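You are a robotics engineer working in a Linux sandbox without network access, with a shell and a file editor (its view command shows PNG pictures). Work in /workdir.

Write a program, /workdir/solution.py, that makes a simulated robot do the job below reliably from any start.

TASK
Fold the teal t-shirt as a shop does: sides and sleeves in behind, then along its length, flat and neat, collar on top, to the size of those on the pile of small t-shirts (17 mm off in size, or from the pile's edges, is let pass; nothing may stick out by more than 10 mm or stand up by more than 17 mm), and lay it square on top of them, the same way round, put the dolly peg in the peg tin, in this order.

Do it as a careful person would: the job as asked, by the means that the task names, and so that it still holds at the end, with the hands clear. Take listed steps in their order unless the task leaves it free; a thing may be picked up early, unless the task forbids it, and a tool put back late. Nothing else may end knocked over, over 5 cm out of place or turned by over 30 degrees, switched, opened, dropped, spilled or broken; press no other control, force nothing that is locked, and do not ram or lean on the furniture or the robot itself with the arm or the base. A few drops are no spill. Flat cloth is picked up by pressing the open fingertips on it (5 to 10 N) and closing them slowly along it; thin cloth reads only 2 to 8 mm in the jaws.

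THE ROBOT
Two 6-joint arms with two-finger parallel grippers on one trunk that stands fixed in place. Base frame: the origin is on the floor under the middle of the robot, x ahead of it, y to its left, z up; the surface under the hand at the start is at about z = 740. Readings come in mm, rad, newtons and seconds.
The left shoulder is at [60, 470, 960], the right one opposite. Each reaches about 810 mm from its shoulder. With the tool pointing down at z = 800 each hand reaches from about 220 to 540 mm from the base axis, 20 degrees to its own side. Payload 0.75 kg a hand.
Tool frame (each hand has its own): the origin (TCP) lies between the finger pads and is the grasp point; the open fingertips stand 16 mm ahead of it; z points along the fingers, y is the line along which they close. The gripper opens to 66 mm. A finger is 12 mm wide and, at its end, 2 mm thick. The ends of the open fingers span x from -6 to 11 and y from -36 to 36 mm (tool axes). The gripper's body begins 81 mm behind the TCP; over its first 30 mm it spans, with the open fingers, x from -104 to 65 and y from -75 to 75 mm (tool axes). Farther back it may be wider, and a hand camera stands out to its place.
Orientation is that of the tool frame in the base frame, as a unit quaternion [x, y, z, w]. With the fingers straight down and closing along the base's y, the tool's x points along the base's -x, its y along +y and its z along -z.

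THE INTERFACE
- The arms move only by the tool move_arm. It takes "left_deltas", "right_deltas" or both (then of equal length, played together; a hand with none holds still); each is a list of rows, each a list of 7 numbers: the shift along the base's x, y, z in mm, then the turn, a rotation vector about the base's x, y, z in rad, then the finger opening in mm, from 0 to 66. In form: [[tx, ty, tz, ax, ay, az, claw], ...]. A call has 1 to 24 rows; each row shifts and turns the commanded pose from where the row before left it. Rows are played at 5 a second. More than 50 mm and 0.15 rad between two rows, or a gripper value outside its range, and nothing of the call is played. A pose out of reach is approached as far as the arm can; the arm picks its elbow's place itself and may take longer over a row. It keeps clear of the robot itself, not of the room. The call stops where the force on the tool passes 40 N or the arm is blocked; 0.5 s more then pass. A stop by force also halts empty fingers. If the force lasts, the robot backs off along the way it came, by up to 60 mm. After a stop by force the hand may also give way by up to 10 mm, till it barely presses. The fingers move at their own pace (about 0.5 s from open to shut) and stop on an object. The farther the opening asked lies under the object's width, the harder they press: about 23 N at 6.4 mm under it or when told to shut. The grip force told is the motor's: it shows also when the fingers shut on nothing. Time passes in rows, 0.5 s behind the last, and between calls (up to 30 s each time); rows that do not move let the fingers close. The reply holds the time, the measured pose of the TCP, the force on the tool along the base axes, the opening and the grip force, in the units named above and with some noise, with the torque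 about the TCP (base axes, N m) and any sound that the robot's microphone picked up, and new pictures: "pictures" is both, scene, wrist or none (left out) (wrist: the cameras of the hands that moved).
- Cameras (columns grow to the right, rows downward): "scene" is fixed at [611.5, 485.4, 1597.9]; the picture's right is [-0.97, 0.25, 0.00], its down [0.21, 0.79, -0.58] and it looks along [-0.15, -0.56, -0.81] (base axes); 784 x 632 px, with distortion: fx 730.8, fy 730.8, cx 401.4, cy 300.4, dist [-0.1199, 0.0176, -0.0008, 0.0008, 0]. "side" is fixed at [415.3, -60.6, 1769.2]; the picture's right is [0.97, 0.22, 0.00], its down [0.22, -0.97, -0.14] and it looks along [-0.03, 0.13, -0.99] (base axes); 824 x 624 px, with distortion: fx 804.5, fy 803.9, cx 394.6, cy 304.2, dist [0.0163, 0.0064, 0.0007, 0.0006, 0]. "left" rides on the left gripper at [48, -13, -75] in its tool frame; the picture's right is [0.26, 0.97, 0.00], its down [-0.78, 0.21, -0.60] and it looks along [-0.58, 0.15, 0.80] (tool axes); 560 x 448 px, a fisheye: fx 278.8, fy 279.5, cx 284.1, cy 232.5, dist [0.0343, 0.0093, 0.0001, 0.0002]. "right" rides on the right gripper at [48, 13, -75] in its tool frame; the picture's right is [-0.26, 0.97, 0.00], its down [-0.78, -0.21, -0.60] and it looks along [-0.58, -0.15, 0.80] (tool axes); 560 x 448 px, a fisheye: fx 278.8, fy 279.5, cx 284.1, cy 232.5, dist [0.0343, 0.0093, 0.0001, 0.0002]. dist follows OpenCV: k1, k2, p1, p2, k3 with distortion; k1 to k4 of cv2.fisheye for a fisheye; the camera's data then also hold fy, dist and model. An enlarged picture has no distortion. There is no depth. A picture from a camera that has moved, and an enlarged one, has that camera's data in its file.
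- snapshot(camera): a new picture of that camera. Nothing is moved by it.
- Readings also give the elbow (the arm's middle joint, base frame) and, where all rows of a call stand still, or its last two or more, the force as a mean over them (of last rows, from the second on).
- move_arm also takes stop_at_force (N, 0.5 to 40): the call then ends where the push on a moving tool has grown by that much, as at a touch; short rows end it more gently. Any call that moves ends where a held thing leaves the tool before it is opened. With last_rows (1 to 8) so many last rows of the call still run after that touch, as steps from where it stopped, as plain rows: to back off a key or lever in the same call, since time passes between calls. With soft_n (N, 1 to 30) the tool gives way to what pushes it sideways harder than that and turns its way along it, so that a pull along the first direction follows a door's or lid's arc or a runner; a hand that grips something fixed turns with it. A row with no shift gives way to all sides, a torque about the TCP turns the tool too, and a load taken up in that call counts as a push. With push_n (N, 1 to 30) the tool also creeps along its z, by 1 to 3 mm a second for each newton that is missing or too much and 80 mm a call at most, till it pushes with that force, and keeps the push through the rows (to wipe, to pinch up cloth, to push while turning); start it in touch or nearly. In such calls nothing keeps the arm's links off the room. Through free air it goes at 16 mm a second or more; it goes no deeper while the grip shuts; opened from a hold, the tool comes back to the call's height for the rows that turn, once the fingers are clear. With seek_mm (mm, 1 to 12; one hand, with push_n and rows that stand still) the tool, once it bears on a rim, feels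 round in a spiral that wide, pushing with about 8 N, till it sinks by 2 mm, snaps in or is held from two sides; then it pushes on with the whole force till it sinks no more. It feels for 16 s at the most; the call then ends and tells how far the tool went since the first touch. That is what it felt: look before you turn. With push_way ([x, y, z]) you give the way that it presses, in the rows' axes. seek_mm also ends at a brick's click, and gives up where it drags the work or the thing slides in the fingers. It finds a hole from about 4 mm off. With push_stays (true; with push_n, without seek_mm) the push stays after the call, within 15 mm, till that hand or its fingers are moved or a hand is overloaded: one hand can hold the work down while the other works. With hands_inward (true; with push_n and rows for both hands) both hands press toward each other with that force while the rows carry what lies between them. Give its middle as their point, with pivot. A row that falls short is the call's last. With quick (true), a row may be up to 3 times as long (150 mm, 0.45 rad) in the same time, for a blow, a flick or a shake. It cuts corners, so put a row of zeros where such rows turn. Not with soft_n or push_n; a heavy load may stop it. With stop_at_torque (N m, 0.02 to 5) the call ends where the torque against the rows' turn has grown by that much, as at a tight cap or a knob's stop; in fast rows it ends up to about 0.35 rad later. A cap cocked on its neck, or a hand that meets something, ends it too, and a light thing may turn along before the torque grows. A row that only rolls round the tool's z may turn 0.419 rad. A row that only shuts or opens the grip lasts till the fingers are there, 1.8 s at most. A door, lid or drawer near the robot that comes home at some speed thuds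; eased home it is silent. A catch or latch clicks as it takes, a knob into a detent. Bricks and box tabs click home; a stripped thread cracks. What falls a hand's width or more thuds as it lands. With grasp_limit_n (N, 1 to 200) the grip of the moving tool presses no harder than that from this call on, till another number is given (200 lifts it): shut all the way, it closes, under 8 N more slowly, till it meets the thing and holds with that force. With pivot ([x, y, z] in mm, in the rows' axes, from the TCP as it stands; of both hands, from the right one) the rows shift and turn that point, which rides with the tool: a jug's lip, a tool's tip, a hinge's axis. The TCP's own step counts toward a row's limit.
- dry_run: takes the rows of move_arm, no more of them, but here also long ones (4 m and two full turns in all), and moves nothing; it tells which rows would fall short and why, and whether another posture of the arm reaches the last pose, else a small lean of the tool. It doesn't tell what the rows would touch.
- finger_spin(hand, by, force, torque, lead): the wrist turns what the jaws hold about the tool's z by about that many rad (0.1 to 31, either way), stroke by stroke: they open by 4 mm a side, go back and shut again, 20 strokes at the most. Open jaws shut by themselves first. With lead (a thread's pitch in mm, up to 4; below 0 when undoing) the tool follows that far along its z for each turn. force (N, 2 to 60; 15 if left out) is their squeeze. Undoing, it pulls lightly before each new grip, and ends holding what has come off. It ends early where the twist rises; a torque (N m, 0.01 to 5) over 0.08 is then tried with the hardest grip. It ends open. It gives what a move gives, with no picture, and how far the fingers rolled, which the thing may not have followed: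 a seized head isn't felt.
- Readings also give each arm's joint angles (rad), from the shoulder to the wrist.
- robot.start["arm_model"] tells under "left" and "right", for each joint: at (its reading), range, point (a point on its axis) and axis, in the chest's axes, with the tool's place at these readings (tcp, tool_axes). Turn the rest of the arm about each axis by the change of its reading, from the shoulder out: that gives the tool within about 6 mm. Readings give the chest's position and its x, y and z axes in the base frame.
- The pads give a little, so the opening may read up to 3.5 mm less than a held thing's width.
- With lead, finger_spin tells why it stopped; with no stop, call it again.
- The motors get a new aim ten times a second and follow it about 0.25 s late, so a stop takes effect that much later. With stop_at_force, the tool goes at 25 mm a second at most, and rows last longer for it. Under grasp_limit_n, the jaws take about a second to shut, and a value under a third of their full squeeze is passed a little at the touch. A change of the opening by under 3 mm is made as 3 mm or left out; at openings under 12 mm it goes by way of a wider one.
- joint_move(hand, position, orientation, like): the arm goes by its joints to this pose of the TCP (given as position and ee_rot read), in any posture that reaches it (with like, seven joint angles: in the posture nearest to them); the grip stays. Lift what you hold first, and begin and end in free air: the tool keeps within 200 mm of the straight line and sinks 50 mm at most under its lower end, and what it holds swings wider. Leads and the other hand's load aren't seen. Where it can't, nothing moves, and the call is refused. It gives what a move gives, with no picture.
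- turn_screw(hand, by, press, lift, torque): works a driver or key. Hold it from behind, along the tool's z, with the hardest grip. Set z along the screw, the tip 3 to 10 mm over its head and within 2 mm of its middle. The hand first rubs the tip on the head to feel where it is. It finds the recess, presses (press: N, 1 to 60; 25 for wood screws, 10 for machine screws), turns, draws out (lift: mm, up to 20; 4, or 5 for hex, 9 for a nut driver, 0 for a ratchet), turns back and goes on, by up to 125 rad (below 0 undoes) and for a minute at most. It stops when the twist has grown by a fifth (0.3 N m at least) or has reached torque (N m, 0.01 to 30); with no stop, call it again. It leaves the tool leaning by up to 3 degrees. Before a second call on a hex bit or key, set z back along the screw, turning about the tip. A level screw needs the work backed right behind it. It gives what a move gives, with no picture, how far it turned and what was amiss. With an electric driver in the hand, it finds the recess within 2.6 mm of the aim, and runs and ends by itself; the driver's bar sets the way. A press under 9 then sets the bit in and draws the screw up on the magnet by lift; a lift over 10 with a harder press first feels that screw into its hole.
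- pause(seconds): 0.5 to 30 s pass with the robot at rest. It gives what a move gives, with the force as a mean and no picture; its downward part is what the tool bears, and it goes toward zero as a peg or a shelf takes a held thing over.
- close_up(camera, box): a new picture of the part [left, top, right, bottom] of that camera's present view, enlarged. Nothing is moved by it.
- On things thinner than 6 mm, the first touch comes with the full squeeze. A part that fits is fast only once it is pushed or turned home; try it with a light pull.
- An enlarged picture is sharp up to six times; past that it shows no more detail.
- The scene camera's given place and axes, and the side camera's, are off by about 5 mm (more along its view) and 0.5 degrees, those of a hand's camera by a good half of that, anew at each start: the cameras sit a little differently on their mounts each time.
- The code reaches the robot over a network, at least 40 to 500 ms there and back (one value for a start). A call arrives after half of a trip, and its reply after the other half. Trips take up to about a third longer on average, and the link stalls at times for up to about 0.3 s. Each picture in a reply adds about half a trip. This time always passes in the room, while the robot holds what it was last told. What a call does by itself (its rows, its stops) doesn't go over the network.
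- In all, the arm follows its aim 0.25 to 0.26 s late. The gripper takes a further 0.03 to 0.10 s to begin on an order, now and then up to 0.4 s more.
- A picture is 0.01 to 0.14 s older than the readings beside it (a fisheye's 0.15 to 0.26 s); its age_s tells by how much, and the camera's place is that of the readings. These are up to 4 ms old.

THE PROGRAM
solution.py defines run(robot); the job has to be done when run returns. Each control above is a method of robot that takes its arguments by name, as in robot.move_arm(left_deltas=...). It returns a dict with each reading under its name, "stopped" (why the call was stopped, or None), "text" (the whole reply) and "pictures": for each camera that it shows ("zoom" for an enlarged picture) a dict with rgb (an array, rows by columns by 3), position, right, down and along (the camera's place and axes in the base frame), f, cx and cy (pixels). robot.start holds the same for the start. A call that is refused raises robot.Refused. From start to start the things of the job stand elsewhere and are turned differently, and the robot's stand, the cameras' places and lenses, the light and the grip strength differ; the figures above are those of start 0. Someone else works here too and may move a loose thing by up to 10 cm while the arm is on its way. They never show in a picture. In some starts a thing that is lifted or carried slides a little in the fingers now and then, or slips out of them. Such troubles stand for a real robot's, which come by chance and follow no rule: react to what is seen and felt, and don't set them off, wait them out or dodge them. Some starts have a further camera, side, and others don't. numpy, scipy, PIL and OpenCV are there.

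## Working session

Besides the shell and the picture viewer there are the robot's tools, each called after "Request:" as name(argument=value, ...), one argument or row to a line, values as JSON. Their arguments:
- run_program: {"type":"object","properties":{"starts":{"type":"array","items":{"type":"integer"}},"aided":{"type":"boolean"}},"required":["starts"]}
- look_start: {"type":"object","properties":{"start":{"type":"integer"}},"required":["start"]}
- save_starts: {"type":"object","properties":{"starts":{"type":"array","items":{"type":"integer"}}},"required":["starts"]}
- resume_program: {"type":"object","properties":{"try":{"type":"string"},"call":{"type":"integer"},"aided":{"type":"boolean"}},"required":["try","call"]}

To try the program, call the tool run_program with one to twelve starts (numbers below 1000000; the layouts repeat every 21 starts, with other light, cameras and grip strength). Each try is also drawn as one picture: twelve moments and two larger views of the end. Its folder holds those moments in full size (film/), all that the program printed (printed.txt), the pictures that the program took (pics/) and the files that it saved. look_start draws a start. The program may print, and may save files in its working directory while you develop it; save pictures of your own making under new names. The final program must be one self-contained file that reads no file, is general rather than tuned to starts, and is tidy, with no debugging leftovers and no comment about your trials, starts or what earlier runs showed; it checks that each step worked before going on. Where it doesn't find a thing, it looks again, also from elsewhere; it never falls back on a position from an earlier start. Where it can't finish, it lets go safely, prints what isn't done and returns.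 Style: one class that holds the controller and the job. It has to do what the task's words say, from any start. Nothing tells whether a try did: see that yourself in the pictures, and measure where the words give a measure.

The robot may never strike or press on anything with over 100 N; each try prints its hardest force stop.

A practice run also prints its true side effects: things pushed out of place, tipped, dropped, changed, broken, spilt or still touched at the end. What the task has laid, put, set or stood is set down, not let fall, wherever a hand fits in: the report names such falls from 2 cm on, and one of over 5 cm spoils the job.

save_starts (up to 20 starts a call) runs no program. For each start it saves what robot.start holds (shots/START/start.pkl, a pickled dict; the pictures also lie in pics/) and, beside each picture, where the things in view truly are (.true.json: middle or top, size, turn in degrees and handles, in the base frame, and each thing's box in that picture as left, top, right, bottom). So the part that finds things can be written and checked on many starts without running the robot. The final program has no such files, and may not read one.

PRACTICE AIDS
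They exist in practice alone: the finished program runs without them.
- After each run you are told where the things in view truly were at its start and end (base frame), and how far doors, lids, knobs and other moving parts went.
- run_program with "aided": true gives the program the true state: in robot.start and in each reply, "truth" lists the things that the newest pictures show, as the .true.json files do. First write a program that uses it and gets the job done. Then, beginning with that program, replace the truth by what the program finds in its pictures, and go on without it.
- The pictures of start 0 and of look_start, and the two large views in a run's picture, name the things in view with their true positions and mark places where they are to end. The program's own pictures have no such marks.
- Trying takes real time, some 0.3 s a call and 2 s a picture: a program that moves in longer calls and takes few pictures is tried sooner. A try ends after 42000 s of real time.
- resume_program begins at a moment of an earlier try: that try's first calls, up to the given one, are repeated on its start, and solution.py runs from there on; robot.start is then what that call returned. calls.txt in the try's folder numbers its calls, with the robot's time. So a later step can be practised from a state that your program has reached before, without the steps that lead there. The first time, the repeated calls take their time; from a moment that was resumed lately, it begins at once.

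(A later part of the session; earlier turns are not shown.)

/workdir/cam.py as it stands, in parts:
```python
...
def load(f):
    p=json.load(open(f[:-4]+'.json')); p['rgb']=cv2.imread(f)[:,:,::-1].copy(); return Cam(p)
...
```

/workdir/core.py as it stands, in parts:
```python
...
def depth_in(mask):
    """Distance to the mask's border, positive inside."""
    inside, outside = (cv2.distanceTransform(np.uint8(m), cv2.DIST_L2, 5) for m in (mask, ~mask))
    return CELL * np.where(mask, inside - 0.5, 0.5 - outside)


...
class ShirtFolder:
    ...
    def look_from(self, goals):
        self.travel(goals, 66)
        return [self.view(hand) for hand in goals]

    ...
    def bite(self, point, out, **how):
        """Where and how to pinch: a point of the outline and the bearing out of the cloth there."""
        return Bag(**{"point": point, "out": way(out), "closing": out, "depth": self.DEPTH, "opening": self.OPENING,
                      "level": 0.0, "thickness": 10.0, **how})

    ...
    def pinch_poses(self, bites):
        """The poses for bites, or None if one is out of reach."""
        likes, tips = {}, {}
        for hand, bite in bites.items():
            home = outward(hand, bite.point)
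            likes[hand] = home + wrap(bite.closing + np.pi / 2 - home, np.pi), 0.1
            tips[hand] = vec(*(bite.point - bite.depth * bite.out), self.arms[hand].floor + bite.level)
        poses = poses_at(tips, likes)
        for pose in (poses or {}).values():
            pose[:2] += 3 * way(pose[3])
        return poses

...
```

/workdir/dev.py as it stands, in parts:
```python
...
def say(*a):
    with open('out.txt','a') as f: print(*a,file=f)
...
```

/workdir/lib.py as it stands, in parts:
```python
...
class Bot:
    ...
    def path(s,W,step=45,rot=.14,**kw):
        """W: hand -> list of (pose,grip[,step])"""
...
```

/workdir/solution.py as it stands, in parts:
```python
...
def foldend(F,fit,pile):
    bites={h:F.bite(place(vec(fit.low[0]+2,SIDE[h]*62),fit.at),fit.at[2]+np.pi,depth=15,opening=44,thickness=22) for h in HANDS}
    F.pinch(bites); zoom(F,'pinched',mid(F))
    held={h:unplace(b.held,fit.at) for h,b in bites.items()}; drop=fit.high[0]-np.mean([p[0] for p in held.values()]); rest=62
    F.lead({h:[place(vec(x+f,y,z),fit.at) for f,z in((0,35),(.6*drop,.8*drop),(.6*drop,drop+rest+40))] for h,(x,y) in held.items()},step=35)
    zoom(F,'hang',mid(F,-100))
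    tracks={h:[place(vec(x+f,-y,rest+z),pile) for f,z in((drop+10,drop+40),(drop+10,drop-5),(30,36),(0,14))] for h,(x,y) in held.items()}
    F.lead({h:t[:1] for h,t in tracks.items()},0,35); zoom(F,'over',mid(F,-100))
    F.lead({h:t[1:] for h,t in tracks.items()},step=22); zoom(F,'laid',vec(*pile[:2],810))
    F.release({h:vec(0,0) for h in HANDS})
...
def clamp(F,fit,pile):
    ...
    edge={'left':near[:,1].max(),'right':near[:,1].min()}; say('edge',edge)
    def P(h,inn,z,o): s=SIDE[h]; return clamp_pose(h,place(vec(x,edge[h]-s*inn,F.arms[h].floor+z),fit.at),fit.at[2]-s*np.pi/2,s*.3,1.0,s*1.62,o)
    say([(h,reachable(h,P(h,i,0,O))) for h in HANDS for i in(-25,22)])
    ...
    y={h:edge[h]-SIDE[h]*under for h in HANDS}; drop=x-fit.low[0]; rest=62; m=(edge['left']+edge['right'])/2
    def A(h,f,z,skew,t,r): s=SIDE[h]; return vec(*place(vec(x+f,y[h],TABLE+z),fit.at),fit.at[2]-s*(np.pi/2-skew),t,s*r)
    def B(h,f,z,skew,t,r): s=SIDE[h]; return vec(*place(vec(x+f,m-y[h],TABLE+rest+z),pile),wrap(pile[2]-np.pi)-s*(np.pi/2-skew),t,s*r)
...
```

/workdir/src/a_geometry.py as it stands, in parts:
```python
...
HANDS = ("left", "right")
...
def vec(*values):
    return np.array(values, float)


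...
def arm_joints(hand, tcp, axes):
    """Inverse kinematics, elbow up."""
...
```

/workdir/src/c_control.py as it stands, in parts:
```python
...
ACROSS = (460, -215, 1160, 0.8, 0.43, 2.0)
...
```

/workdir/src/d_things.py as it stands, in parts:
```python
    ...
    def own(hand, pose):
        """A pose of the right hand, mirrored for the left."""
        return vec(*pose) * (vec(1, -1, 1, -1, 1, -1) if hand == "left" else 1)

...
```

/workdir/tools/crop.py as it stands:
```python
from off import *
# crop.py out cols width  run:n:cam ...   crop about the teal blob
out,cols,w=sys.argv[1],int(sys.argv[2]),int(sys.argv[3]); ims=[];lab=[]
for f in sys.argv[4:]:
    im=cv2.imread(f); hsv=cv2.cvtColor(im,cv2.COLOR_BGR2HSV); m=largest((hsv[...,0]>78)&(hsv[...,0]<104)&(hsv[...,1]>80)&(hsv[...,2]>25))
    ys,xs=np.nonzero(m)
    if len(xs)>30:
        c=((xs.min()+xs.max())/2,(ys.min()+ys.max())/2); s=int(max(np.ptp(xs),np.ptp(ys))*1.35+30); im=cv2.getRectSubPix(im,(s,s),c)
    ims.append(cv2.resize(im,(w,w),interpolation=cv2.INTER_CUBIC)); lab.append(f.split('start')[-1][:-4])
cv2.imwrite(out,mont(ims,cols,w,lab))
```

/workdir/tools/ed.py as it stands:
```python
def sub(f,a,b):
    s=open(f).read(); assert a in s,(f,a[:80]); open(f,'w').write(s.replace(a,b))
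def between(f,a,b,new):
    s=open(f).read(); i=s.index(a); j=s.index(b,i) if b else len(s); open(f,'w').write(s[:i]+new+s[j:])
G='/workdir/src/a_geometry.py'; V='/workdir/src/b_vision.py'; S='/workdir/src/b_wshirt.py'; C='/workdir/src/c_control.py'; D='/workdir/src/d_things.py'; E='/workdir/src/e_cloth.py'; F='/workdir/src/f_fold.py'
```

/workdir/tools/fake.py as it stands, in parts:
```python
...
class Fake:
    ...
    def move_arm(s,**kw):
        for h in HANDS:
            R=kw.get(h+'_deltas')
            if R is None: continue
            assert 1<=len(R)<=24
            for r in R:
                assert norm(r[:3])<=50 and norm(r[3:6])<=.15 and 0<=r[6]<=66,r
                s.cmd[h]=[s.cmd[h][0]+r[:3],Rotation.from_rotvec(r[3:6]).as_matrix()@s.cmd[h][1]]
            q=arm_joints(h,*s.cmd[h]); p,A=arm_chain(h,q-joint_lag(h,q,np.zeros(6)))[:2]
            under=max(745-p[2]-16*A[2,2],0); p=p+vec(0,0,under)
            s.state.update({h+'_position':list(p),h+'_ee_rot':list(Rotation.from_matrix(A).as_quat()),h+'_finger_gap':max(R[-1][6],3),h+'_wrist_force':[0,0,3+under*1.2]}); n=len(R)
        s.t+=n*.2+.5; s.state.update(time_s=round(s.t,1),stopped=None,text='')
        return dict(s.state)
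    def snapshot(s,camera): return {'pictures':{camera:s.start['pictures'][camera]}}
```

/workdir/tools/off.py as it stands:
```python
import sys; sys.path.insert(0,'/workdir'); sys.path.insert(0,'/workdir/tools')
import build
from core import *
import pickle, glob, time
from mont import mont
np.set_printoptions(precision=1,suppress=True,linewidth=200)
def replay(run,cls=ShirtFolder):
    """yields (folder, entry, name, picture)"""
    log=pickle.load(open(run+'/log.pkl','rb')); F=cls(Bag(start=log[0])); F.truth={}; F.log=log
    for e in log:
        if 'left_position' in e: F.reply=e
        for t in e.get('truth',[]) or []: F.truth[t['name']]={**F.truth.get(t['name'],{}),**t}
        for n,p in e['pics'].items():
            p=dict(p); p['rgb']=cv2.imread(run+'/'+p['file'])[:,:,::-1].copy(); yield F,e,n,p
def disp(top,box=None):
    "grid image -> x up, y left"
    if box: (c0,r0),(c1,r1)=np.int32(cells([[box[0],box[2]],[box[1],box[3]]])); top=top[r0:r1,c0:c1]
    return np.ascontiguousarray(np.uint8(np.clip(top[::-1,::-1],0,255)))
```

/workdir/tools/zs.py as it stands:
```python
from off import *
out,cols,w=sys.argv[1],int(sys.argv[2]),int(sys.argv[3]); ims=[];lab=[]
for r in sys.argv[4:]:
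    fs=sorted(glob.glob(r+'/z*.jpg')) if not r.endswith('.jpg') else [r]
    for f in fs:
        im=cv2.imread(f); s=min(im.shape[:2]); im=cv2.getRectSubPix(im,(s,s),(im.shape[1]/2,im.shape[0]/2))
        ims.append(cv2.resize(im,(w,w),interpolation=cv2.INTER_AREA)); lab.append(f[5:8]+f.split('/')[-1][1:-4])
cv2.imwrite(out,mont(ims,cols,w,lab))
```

```bash
cd /workdir; cut -c1-220 runs/016_start22/out.txt; cut -c1-220 runs/017_start22/out.txt; rm -f a.png; python tools/zs.py a.png 4 400 runs/017_start22
```

```text
#250 look_from/travel t=471.2 real=1 l:[ 461.  215. 1160.] t0.4 e=[ 1. -0. -0.] Fz=-10 g=66.1 r:[ 461. -215. 1159.] t0.4 e=[ 1.  0. -1.] Fz=-8 g=66.1
==  fold n=254 area=35260 hid=0.00 duck=0 [[524.0, -6.0, 775.0], [486.0, 60.0, 762.0], [443.0, 6.0, 751.0], [433.0, 59.0, 753.0]] [541.0, 62.0, 742.0] 0.26 783.0
FIT fold [437.9  66.8] -6 0.930 [-109.3  -95. ] [106.7  88. ]
Traceback (most recent call last):
  File "/workdir/exp.py", line 21, in relaunch
    try: job(F)
         ~~~^^^
  File "solution.py", line 37, in job
    (foldend,clamp)[RUN%2](F,fit,pile)
    ~~~~~~~~~~~~~~~~~~~~~~^^^^^^^^^^^^
  File "solution.py", line 6, in foldend
    held={h:unplace(b.held,fit.at) for h,b in bites.items()}; drop=fit.high[0]-np.mean([p[0] for p in held.values()]); rest=62
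                    ^^^^^^
AttributeError: 'types.SimpleNamespace' object has no attribute 'held'

#250 look_from/travel t=471.2 real=1 l:[ 461.  215. 1160.] t0.4 e=[ 1. -0. -0.] Fz=-10 g=66.1 r:[ 461. -215. 1159.] t0.4 e=[ 1.  0. -1.] Fz=-8 g=66.1
==  fold n=254 area=35404 hid=0.00 duck=0 [[524.0, -6.0, 775.0], [486.0, 60.0, 762.0], [443.0, 6.0, 751.0], [433.0, 59.0, 753.0]] [541.0, 62.0, 742.0] 0.26 783.0
FIT fold [438.   66.9] -6 0.931 [-109.7  -95. ] [106.7  88. ]
edge {'left': np.float64(87.10521698627892), 'right': np.float64(-92.7647234616806)}
[('left', np.True_), ('left', np.True_), ('right', np.True_), ('right', np.True_)]
#255 clamp/travel t=477.5 real=3 l:[488. 182. 988.] t1.0 e=[-19.  25. 191.] Fz=5 g=58.1 r:[ 474. -115.  987.] t1.0 e=[-13. -73. 196.] Fz=5 g=58.1
#256 clamp/travel t=479.9 real=1 l:[500. 167. 915.] t1.0 e=[ -7.   9. 118.] Fz=3 g=58.1 r:[480. -69. 910.] t1.0 e=[ -7. -27. 119.] Fz=4 g=58.1
    !! ['left hand out of reach, approached as far as the arm can: row 9 (row 9: joint 6 at its end (1 is at the shoulder); short by 4.0 mm and 0.07 rad)']
#259 clamp/travel t=490.5 real=3 l:[402. 316. 976.] t1.0 e=[-105.  158.  178.] Fz=5 g=58.1 r:[ 389. -259.  970.] t1.0 e=[ -98. -217.  179.] Fz=5 g=58.1
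#260 clamp/travel t=493.2 real=2 l:[457. 236. 922.] t1.0 e=[-50.  78. 125.] Fz=-0 g=58.1 r:[ 438. -143.  923.] t1.0 e=[ -49. -101.  132.] Fz=3 g=58.1
    !! ["right hand out of reach, approached as far as the arm can: row 10 (row 10: the arm can't take that pose from this posture; short by 3.0 mm and 0.035 rad)"]
#263 job/clamp t=503.2 real=3 l:[401. 316. 927.] t1.0 e=[-106.  159.  157.] Fz=4 g=58.1 r:[ 388. -259.  920.] t1.0 e=[ -98. -218.  157.] Fz=4 g=58.1
#264 job/clamp t=505.6 real=2 l:[449. 246. 861.] t1.0 e=[-58.  88.  92.] Fz=3 g=58.1 r:[ 435. -157.  849.] t1.0 e=[ -51. -116.   86.] Fz=3 g=58.1
    !! ['left hand out of reach, approached as far as the arm can: row 9 (row 9: joint 6 at its end (1 is at the shoulder); short by 9.0 mm and 0.087 rad)']
#268 job/clamp t=507.2 real=1 l:[449. 246. 861.] t1.0 e=[-53. 135.  93.] Fz=2 g=58.1 r:[ 437. -147.  839.] t1.0 e=[ -55. -152.   77.] Fz=3 g=58.1
    !! ['left hand out of reach, approached as far as the arm can: row 1 (row 1: joint 6 at its end (1 is at the shoulder); short by 16.0 mm and 0.07 rad)']
#271 job/clamp t=508.4 real=1 l:[449. 245. 861.] t1.0 e=[-51. 121. 113.] Fz=2 g=44.1 r:[ 440. -133.  827.] t1.0 e=[ -45. -125.   85.] Fz=4 g=44.1
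    !! ['left hand out of reach, approached as far as the arm can: row 1 (row 1: joint 6 at its end (1 is at the shoulder); short by 20.0 mm and 0.087 rad)']
#272 job/clamp t=509.7 real=1 l:[450. 245. 857.] t0.8 e=[ 1. -0. -4.] Fz=-1 g=0.0 r:[ 441. -133.  826.] t0.7 e=[ 1.  0. -1.] Fz=4 g=0.0
    !! ['right hand out of reach, approached as far as the arm can: row 1 (row 1: joint 6 at its end (1 is at the shoulder); short by 3.0 mm and 0.052 rad)']
#275 job/clamp t=511.1 real=1 l:[449. 244. 857.] t1.5 e=[  48.  108. -144.] Fz=-2 g=0.0 r:[ 442. -130.  825.] t1.5 e=[  55. -131. -176.] Fz=5 g=0.0
    !! ['left hand out of reach, approached as far as the arm can: row 1 (row 1: joint 6 at its end (1 is at the shoulder); short by 25.0 mm and 0.105 rad)', 'right hand out of reach, approached as far as the arm can: ro
#277 job/clamp t=512.3 real=1 l:[448. 243. 856.] t1.5 e=[ -34.  363. -146.] Fz=-2 g=0.0 r:[ 444. -133.  824.] t1.5 e=[ -43.  124. -177.] Fz=-6 g=0.0
    !! ['left hand out of reach, approached as far as the arm can: row 1 (row 1: joint 6 at its end (1 is at the shoulder); short by 8.0 mm and 0.087 rad)']
#279 job/clamp t=513.4 real=1 l:[447. 241. 855.] t1.3 e=[139. 368.  39.] Fz=-4 g=0.0 r:[ 444. -133.  824.] t1.3 e=[131. 130.   8.] Fz=-4 g=0.0
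    !! ['left hand out of reach, approached as far as the arm can: row 1 (row 1: joint 6 at its end (1 is at the shoulder); short by 9.0 mm and 0.122 rad)', 'right hand out of reach, approached as far as the arm can: row
#281 job/clamp t=514.6 real=1 l:[449. 240. 862.] t0.7 e=[ 37. -30. -79.] Fz=-5 g=22.0 r:[ 443. -135.  822.] t0.7 e=[ 36.  24. -88.] Fz=-1 g=22.0
    !! ['left hand out of reach, approached as far as the arm can: row 2 (row 2: joint 6 at its end (1 is at the shoulder); short by 2.0 mm and 0.052 rad)']
#282 look_from/travel t=515.5 real=0 l:[448. 240. 871.] t0.0 e=[ 148. -230. -209.] Fz=-4 g=22.0 r:[ 444. -132.  838.] t0.1 e=[ 104.   83. -302.] Fz=-3 g=22.0
    !! ['right hand out of reach, approached as far as the arm can: row 1 (row 1: joint 6 at its end (1 is at the shoulder); short by 21.0 mm and 0.017 rad)']
#283 travel/retreat t=516.8 real=1 r:[ 445. -130.  848.] t0.7 e=[  1.   2. -80.] Fz=-5 g=65.5
    !! ['right hand out of reach, approached as far as the arm can: row 1 (row 1: joint 6 at its end (1 is at the shoulder); short by 22.0 mm and 0.017 rad)']
#286 look_from/travel t=525.0 real=1 l:[ 299.  470. 1087.] t0.0 e=[-1. -0.  7.] Fz=-2 g=66.1 r:[ 338. -215. 1145.] t0.1 e=[-1.  0.  5.] Fz=-8 g=65.5
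#288 look_from/travel t=527.6 real=1 r:[ 364. -228. 1141.] t0.1 e=[ 1. -2.  1.] Fz=-5 g=65.5
#290 look_from/travel t=531.5 real=2 r:[ 331. -191. 1140.] t0.1 e=[ 0. -1. -0.] Fz=-9 g=65.5
==  onpile n=291 area=25772 hid=0.00 duck=0 [[524.0, -6.0, 775.0], [486.0, 60.0, 762.0], [443.0, 6.0, 751.0], [433.0, 59.0, 753.0]] [541.0, 62.0, 742.0] 0.26 783.0
FIT onpile [420.4  30.5] -183 0.701 [-97.  -77.2] [88.4 81.6]
```

View /workdir/a.png

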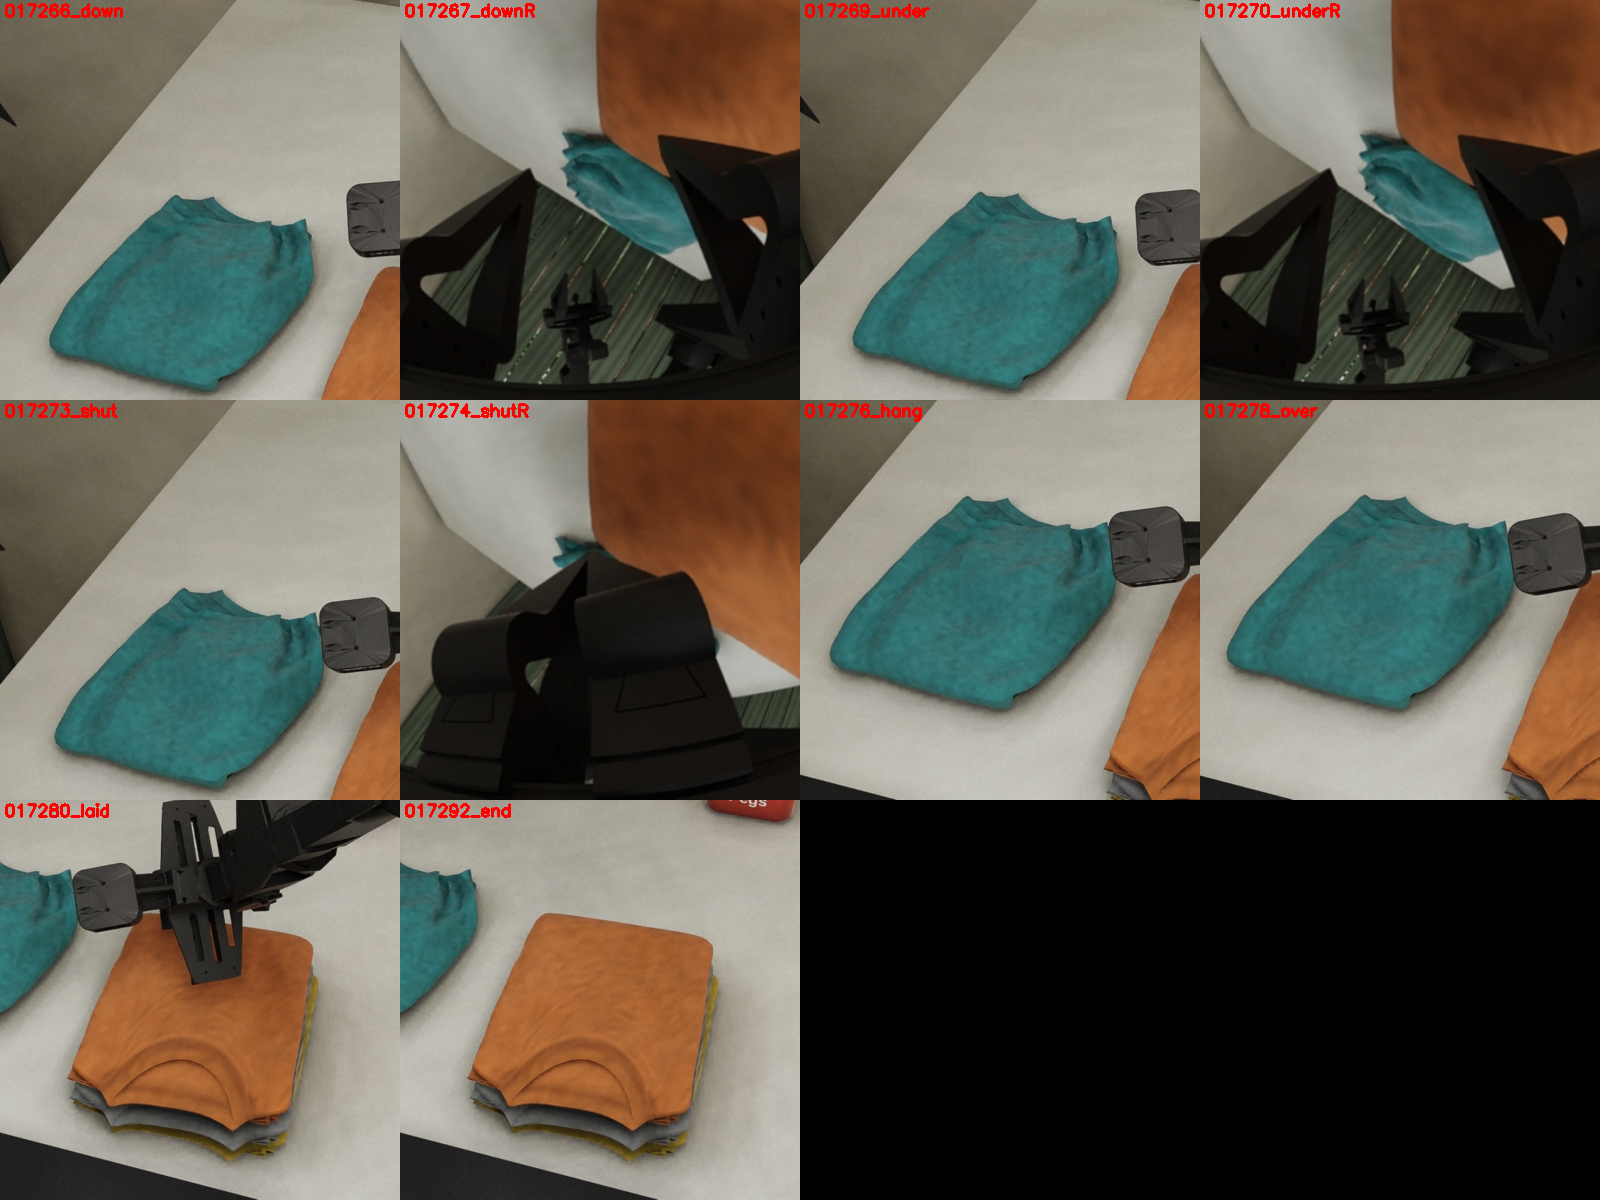

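```bash
cd /workdir && python - <<'E'
import sys; sys.path.insert(0,'tools')
from ed import *
sub('tools/fake.py',"""                s.cmd[h]=[s.cmd[h][0]+r[:3],Rotation.from_rotvec(r[3:6]).as_matrix()@s.cmd[h][1]]
""","""                q0=arm_joints(h,*s.cmd[h])
                s.cmd[h]=[s.cmd[h][0]+r[:3],Rotation.from_rotvec(r[3:6]).as_matrix()@s.cmd[h][1]]
                q=arm_joints(h,*s.cmd[h])
                if abs(q-q0).max()>.8 or abs(q[5])>3.03 or abs(q[3])>3.0 or q[1]>-.15 or q[4]>2.19 or q[2]<.1: dev.say('JOINT',h,s.cmd[h][0],q0,q); print('JOINT',h,s.cmd[h][0],q0,q)
""")
sub('tools/fake.py',"    def snapshot(","    def close_up(s,camera,box): return {'pictures':{'zoom':s.start['pictures'][camera]}}\n    def snapshot(")
sub('solution.py',"s*.3,1.0,s*1.62,o)","s*.3,1.0,s*(1.62-2*np.pi),o)")
sub('solution.py',"fit.at[2]-s*(np.pi/2-skew),t,s*r)","fit.at[2]-s*(np.pi/2-skew),t,s*(r-2*np.pi))")
sub('solution.py',"-s*(np.pi/2-skew),t,s*r)","-s*(np.pi/2-skew),t,s*(r-2*np.pi))")
sub('solution.py',"thickness=22) for h","thickness=22,tilt=.7) for h")
sub(E,"np.pi / 2 - home, np.pi), 0.1","np.pi / 2 - home, np.pi), bite.tilt")
sub(E,'"level": 0.0,','"level": 0.0, "tilt": 0.1,')
E
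cat > tools/dryx.py <<'E'
"dry run of a resumed experiment: dryx.py run n variants..."
from fake import *
run,n=sys.argv[1],int(sys.argv[2])
import exp,solution
log=pickle.load(open(f'runs/{run}/log.pkl','rb')); last=next(x for x in log[::-1] if x['n']<=n and 'left_position' in x)
st=pickle.load(open('shots/0/start.pkl','rb')); m=pickle.load(open(sorted(f for f in glob.glob(f'runs/{run}/m*.pkl') if int(f[-7:-4])<=n)[-1],'rb')); m.depth=depth_in(m.mask)
os.makedirs('/tmp/fk',exist_ok=True); os.chdir('/tmp/fk'); open('out.txt','w')
X=exp.X
def las(s): s.look_from({h:s.own(h,ACROSS) for h in HANDS}); s.cloth=m; return m
X.look_at_shirt=las; X.look_on_pile=lambda s:m; X.note=lambda s,t,f:None; X.edge_shift=lambda s,v,b:vec(0,0); X.view=lambda s,n,p=None:None
solution.zoom=lambda F,t,*a,**k:dev.say('ZOOM',t); solution.eye=lambda *a:None
for v in sys.argv[3:]:
    solution.RUN=int(v); dev.say('VARIANT',v); solution.run(Fake({**st,**last,'pictures':st['pictures']}))
E
python tools/dryx.py 015_start22 249 18 19; cut -c1-200 /tmp/fk/out.txt
```

```text
VARIANT 18
#250 look_from/travel t=1.1 real=0 l:[ 463.  213. 1149.] t0.4 e=[  3.  -2. -11.] Fz=3 g=66.0 r:[ 464. -213. 1149.] t0.4 e=[  4.   2. -11.] Fz=3 g=66.0
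#251 pinch/travel t=5.4 real=0 l:[402. 174. 992.] t0.7 e=[ 50.  38. 188.] Fz=3 g=36.0 r:[392. -91. 988.] t0.7 e=[  53. -109.  191.] Fz=3 g=36.0
#252 pinch/travel t=9.5 real=0 l:[348. 140. 791.] t0.7 e=[ -4.   4. -13.] Fz=3 g=36.0 r:[332.  14. 778.] t0.7 e=[ -7.  -4. -19.] Fz=3 g=36.0
#253 foldend/pinch t=11.0 real=0 l:[352. 137. 748.] t0.7 e=[1. 2. 4.] Fz=19 g=44.0 r:[337.  19. 743.] t0.7 e=[-2.  0.  5.] Fz=24 g=44.0
#254 foldend/pinch t=11.7 real=0 l:[352. 137. 748.] t0.7 e=[1. 2. 4.] Fz=19 g=3 r:[337.  19. 743.] t0.7 e=[-2.  0.  5.] Fz=24 g=3
ZOOM pinched
#255 foldend/lead t=14.8 real=0 l:[ 479.  128. 1051.] t0.7 e=[ 2.  4. 13.] Fz=3 g=3 r:[ 462.    3. 1048.] t0.7 e=[ 0. -2. 16.] Fz=3 g=3
ZOOM hang
#256 foldend/lead t=17.3 real=0 l:[ 246. -139. 1028.] t0.8 e=[  2.  -3. -11.] Fz=3 g=3 r:[ 247. -257. 1030.] t0.7 e=[-4. -1. -2.] Fz=3 g=3
ZOOM over
#257 foldend/lead t=21.4 real=0 l:[ 447. -126.  809.] t1.1 e=[  5.   4. -15.] Fz=3 g=3 r:[ 450. -249.  809.] t0.7 e=[ 0. -0. -8.] Fz=3 g=3
ZOOM laid
#258 foldend/release t=22.9 real=0 l:[ 448. -128.  891.] t1.1 e=[ 5.  2. 17.] Fz=3 g=26.0 r:[ 453. -249.  876.] t0.7 e=[3. 0. 8.] Fz=3 g=26.0
ZOOM end
VARIANT 19
#250 look_from/travel t=1.1 real=0 l:[ 463.  213. 1149.] t0.4 e=[  3.  -2. -11.] Fz=3 g=66.0 r:[ 464. -213. 1149.] t0.4 e=[  4.   2. -11.] Fz=3 g=66.0
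edge {'left': np.float64(87.32630359314727), 'right': np.float64(-92.56014166686506)}
[('left', np.True_), ('left', np.True_), ('right', np.True_), ('right', np.True_)]
#251 clamp/travel t=4.2 real=0 l:[487. 188. 985.] t1.0 e=[-20.  31. 187.] Fz=3 g=58.0 r:[ 470. -119.  983.] t1.0 e=[-16. -78. 191.] Fz=3 g=58.0
#252 clamp/travel t=7.1 real=0 l:[510. 162. 784.] t1.0 e=[  3.   5. -13.] Fz=3 g=58.0 r:[481. -39. 777.] t1.0 e=[ -5.   2. -14.] Fz=3 g=58.0
#253 job/clamp t=8.0 real=0 l:[509. 162. 758.] t1.0 e=[  2.   4. -12.] Fz=3 g=58.0 r:[482. -40. 751.] t1.0 e=[ -4.   1. -12.] Fz=3 g=58.0
ZOOM down
#254 job/clamp t=9.7 real=0 l:[502. 112. 756.] t1.0 e=[ -1.   1. -12.] Fz=3 g=58.0 r:[487.   5. 747.] t1.0 e=[ -4.  -0. -15.] Fz=3 g=58.0
ZOOM under
#255 job/clamp t=11.0 real=0 l:[495. 130. 749.] t1.0 e=[-5.  6.  1.] Fz=22 g=3 r:[479. -14. 745.] t1.0 e=[-6. -6.  3.] Fz=30 g=3
#256 job/clamp t=11.7 real=0 l:[495. 130. 749.] t1.0 e=[-5.  6.  1.] Fz=22 g=3 r:[479. -14. 745.] t1.0 e=[-6. -6.  3.] Fz=30 g=3
ZOOM shut
#257 job/clamp t=15.6 real=0 l:[ 399.  140. 1006.] t1.5 e=[-2.  3.  4.] Fz=3 g=3 r:[ 382.    1. 1007.] t1.5 e=[-5. -1.  5.] Fz=3 g=3
ZOOM hang
#258 job/clamp t=17.7 real=0 l:[ 483. -122.  986.] t1.5 e=[  1.  -1. -16.] Fz=3 g=3 r:[ 487. -259.  992.] t1.5 e=[  0.  -2. -10.] Fz=3 g=3
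ZOOM over
#259 job/clamp t=21.6 real=0 l:[ 306. -125.  801.] t1.3 e=[ -1.   2. -15.] Fz=3 g=3 r:[ 306. -263.  807.] t1.3 e=[-6.  0. -9.] Fz=3 g=3
ZOOM laid
#260 job/clamp t=24.5 real=0 l:[320. -79. 909.] t1.3 e=[3. 4. 7.] Fz=3 g=22.0 r:[ 322. -307.  903.] t1.3 e=[-3. -1.  1.] Fz=3 g=22.0
ZOOM end
```

Request:
resume_program(
  try="015_start22",
  call=249,
  aided=true,
)

```text
start 22: the program ran to its end; ended at 509 s after 27 calls; force stops 0; side effects: child pile was pushed out of place; picture: runs/018_start22/film.png
truly, at the start (base frame, mm): teal t-shirt middle [397.0, -360.0, 766.0], its own corners (two of the hem, then the upper outer ends) [[414.0, -366.0, 741.0], [379.0, -309.0, 741.0], [357.0, -274.0, 745.0], [464.0, -432.0, 741.0]], the middle of its top edge [394.0, -245.0, 741.0], 24% lying open; dolly peg middle [321.0, -199.0, 747.0], turned -173.0 degrees; peg tin top [542.0, -46.0, 744.0], turned -109.0 degrees; peg tin middle [542.0, -46.0, 765.0], turned -109.0 degrees; folded orange t-shirt middle [374.0, -682.0, 792.0], turned -95.0 degrees; folded grey t-shirt middle [385.0, -688.0, 771.0], turned -94.0 degrees; folded yellow t-shirt middle [379.0, -684.0, 750.0], turned -96.0 degrees
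truly, at the end (base frame, mm): teal t-shirt middle [364.0, -197.0, 816.0], its own corners (two of the hem, then the upper outer ends) [[287.0, -291.0, 777.0], [297.0, -161.0, 806.0], [296.0, -244.0, 823.0], [311.0, -234.0, 814.0]], the middle of its top edge [249.0, -178.0, 804.0], 29% lying open; dolly peg middle [718.0, -417.0, 747.0], turned -104.0 degrees; peg tin top [802.0, -258.0, 744.0], turned -90.0 degrees; folded orange t-shirt middle [364.0, -192.0, 792.0], turned 92.0 degrees; folded grey t-shirt middle [353.0, -194.0, 771.0], turned 92.0 degrees; folded yellow t-shirt middle [361.0, -194.0, 750.0], turned 89.0 degrees
```

Request:
resume_program(
  try="015_start22",
  call=249,
  aided=true,
)

```text
start 22: the program ran to its end; ended at 513 s after 32 calls; force stops 4, the hardest at 43 N; side effects: child pile was pushed out of place; picture: runs/019_start22/film.png
truly, at the start (base frame, mm): teal t-shirt middle [397.0, -360.0, 766.0], its own corners (two of the hem, then the upper outer ends) [[414.0, -366.0, 741.0], [379.0, -309.0, 741.0], [357.0, -274.0, 745.0], [464.0, -432.0, 741.0]], the middle of its top edge [394.0, -245.0, 741.0], 24% lying open; dolly peg middle [321.0, -199.0, 747.0], turned -173.0 degrees; peg tin top [542.0, -46.0, 744.0], turned -109.0 degrees; peg tin middle [542.0, -46.0, 765.0], turned -109.0 degrees; folded orange t-shirt middle [374.0, -682.0, 792.0], turned -95.0 degrees; folded grey t-shirt middle [385.0, -688.0, 771.0], turned -94.0 degrees; folded yellow t-shirt middle [379.0, -684.0, 750.0], turned -96.0 degrees
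truly, at the end (base frame, mm): teal t-shirt middle [410.0, -53.0, 806.0], its own corners (two of the hem, then the upper outer ends) [[506.0, -152.0, 801.0], [386.0, -116.0, 814.0], [453.0, -116.0, 821.0], [427.0, -69.0, 820.0]], the middle of its top edge [373.0, -143.0, 808.0], 23% lying open; dolly peg middle [718.0, -417.0, 747.0], turned -104.0 degrees; peg tin top [802.0, -258.0, 744.0], turned -90.0 degrees; folded orange t-shirt middle [397.0, -122.0, 792.0], turned 82.0 degrees; folded grey t-shirt middle [375.0, -158.0, 771.0], turned 90.0 degrees; folded yellow t-shirt middle [381.0, -158.0, 750.0], turned 87.0 degrees
```

```bash
cd /workdir; for r in 018 019; do grep -v look_from runs/${r}_start22/out.txt | cut -c1-200; done; rm -f a.png; python tools/zs.py a.png 4 400 runs/018_start22 runs/019_start22
```

```text
==  fold n=254 area=35404 hid=0.00 duck=0 [[524.0, -6.0, 775.0], [486.0, 60.0, 762.0], [443.0, 6.0, 751.0], [433.0, 59.0, 753.0]] [541.0, 62.0, 742.0] 0.26 783.0
FIT fold [438.   66.9] -6 0.931 [-109.7  -95. ] [106.7  88. ]
#255 pinch/travel t=477.1 real=3 l:[ 403.  173. 1005.] t0.7 e=[ 51.  38. 201.] Fz=5 g=36.0 r:[ 395.  -93. 1004.] t0.7 e=[  55. -111.  206.] Fz=5 g=36.0
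#256 pinch/travel t=481.4 real=3 l:[351. 136. 806.] t0.7 e=[-1.  1.  2.] Fz=3 g=36.0 r:[338.  16. 796.] t0.7 e=[-2. -2. -1.] Fz=3 g=36.0
#259 foldend/pinch t=483.5 real=16 l:[351. 125. 759.] t0.7 e=[ 7. -6. 15.] Fz=23 g=43.4 r:[334.  15. 749.] t0.7 e=[ 1.  5. 11.] Fz=14 g=43.8
#260 foldend/pinch t=484.6 real=24 l:[355. 123. 761.] t0.7 e=[11. -8. 17.] Fz=20 g=5.9 r:[336.  15. 749.] t0.7 e=[ 3.  5. 11.] Fz=13 g=3.8
#263 foldend/lead t=488.2 real=61 l:[ 479.  113. 1038.] t0.7 e=[ 3.  1. -2.] Fz=-5 g=5.9 r:[ 460.    1. 1034.] t0.7 e=[-0. -1.  1.] Fz=-5 g=3.8
#265 foldend/lead t=491.1 real=45 l:[ 244. -148. 1039.] t0.8 e=[ 0.  0. -1.] Fz=-4 g=5.9 r:[ 252. -260. 1033.] t0.7 e=[-1. -0. -0.] Fz=1 g=3.8
#267 foldend/lead t=495.6 real=86 l:[ 440. -142.  830.] t1.0 e=[-3. -1.  6.] Fz=6 g=5.9 r:[ 449. -253.  818.] t0.7 e=[-3. -0.  0.] Fz=3 g=3.8
#269 foldend/release t=497.6 real=45 l:[ 442. -142.  877.] t1.0 e=[-1. -1.  3.] Fz=-4 g=25.9 r:[ 452. -254.  870.] t0.7 e=[-0. -1.  2.] Fz=-5 g=25.5
==  onpile n=275 area=40116 hid=0.00 duck=1118 [[287.0, -291.0, 777.0], [297.0, -161.0, 806.0], [296.0, -244.0, 823.0], [311.0, -234.0, 814.0]] [249.0, -178.0, 804.0] 0.29 838.0
FIT onpile [ 359.2 -195.2] -186 0.909 [-115.9  -91.3] [113.  104.8]
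==  fold n=254 area=35404 hid=0.00 duck=0 [[524.0, -6.0, 775.0], [486.0, 60.0, 762.0], [443.0, 6.0, 751.0], [433.0, 59.0, 753.0]] [541.0, 62.0, 742.0] 0.26 783.0
FIT fold [438.   66.9] -6 0.931 [-109.7  -95. ] [106.7  88. ]
edge {'left': np.float64(87.10521698627892), 'right': np.float64(-92.7647234616806)}
[('left', np.True_), ('left', np.True_), ('right', np.True_), ('right', np.True_)]
#255 clamp/travel t=476.2 real=2 l:[486. 184. 999.] t1.0 e=[-21.  27. 202.] Fz=5 g=58.1 r:[ 473. -122.  998.] t1.0 e=[-14. -80. 207.] Fz=4 g=58.1
#256 clamp/travel t=479.2 real=2 l:[508. 161. 798.] t1.0 e=[1. 4. 1.] Fz=4 g=58.1 r:[488. -36. 815.] t1.0 e=[ 2.  6. 24.] Fz=22 g=57.0
#257 job/clamp t=480.4 real=2 l:[508. 161. 776.] t1.0 e=[1. 4. 6.] Fz=-4 g=57.7 r:[497. -30. 819.] t1.0 e=[10. 11. 55.] Fz=5 g=58.1
    !! ['stopped in row 2 (right hand): the force on the tool passed its limit at 43 N (the readings are from after the stop); the commanded pose is now the measured one']
#261 job/clamp t=483.3 real=8 l:[510. 127. 776.] t1.0 e=[ 7. 16.  8.] Fz=-1 g=57.7 r:[511.   1. 819.] t1.0 e=[20. -5. 57.] Fz=4 g=58.1
    !! ['stopped in row 9 (right hand): the force on the tool passed its limit at 40 N (the readings are from after the stop); the commanded pose is now the measured one']
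#264 job/clamp t=485.4 real=21 l:[507. 122. 770.] t1.0 e=[ 8. -2. 22.] Fz=-1 g=30.4 r:[514.   3. 820.] t1.0 e=[28. 11. 79.] Fz=6 g=44.1
    !! ['stopped in row 6 (right hand): the force on the tool passed its limit at 40 N (the readings are from after the stop); the commanded pose is now the measured one']
#265 job/clamp t=486.2 real=15 l:[505. 124. 768.] t1.0 e=[-2.  2. -2.] Fz=-5 g=5.6 r:[513.   1. 822.] t1.1 e=[-1. -2.  1.] Fz=-3 g=0.0
#268 job/clamp t=487.9 real=28 l:[503. 125. 785.] t1.5 e=[ 102.  -11. -217.] Fz=-2 g=5.2 r:[499.   3. 843.] t1.5 e=[ 112.    2. -158.] Fz=7 g=0.0
    !! ['stopped in row 4 (right hand): the force on the tool passed its limit at 41 N (the readings are from after the stop); the commanded pose is now the measured one']
#270 job/clamp t=491.5 real=61 l:[ 479. -120.  993.] t1.5 e=[-3.  1. -8.] Fz=2 g=4.9 r:[ 484. -256.  994.] t1.5 e=[-2.  0. -8.] Fz=-5 g=0.0
#272 job/clamp t=495.8 real=89 l:[ 313. -125.  822.] t1.3 e=[5. 1. 6.] Fz=13 g=4.5 r:[ 311. -261.  807.] t1.3 e=[-2.  2. -9.] Fz=2 g=0.0
#274 job/clamp t=499.7 real=86 l:[314. -81. 897.] t1.3 e=[-3.  2. -5.] Fz=-6 g=21.7 r:[ 324. -305.  895.] t1.3 e=[-1.  1. -7.] Fz=-6 g=22.0
==  onpile n=280 area=27876 hid=0.01 duck=831 [[506.0, -152.0, 801.0], [386.0, -116.0, 814.0], [453.0, -116.0, 821.0], [427.0, -69.0, 820.0]] [373.0, -143.0, 808.0] 0.23 841.0
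FIT onpile [412.9 -84.9] -198 0.759 [-114.5  -84. ] [104.2  83.9]
```

View /workdir/a.png

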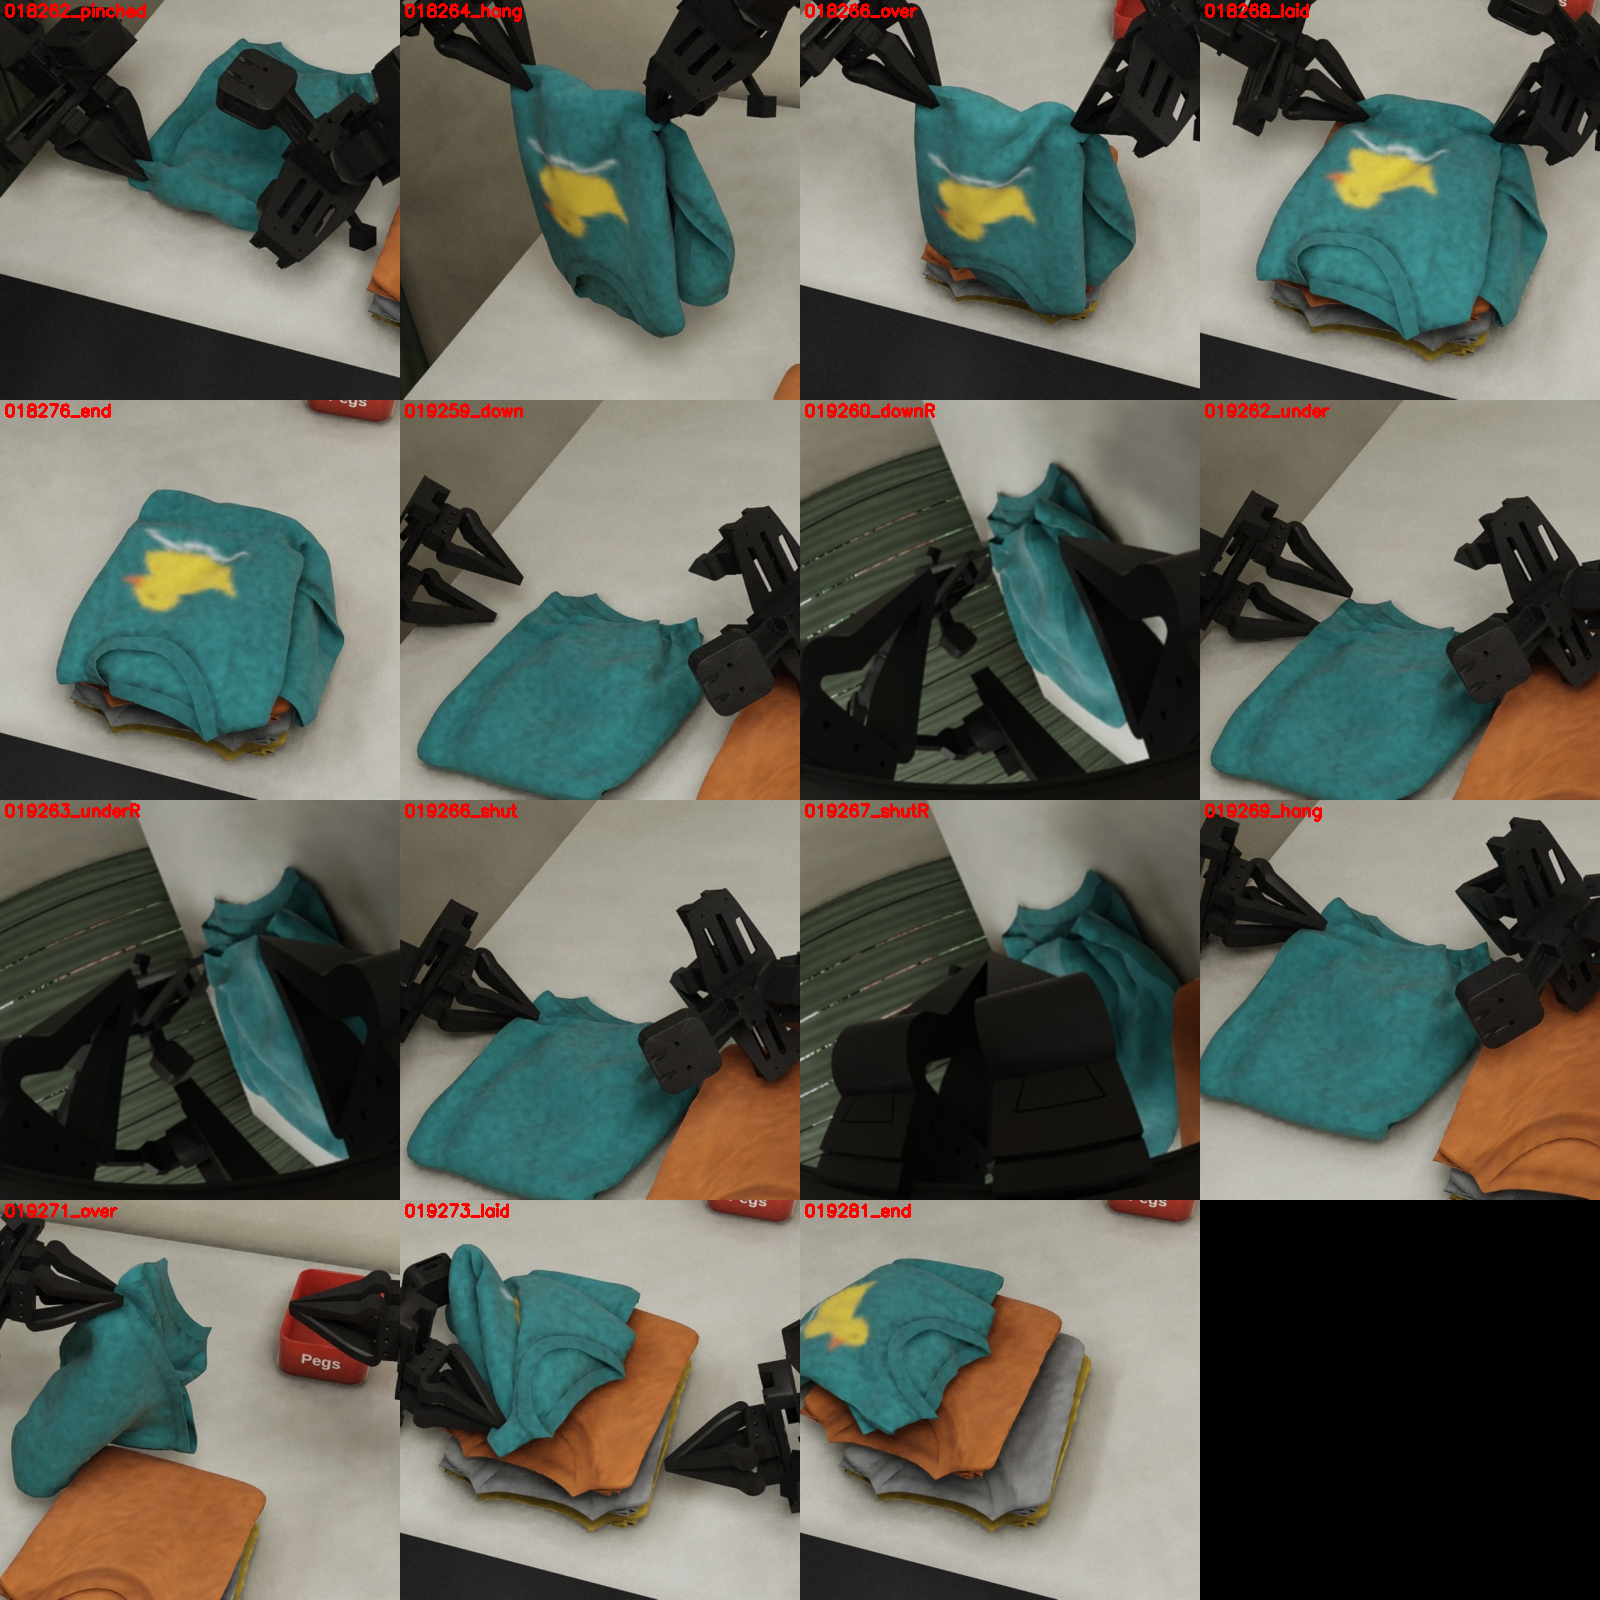

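```bash
cd /workdir && rm -f a.png; r=runs/015_start22; python tools/crop.py a.png 3 530 $r/p142_side.jpg $r/p155_side.jpg $r/p168_side.jpg $r/p167_scene.jpg $r/p173_left.jpg $r/p174_right.jpg $r/p183_scene.jpg $r/p184_side.jpg $r/p181_left.jpg
```

```text
(no output)
```

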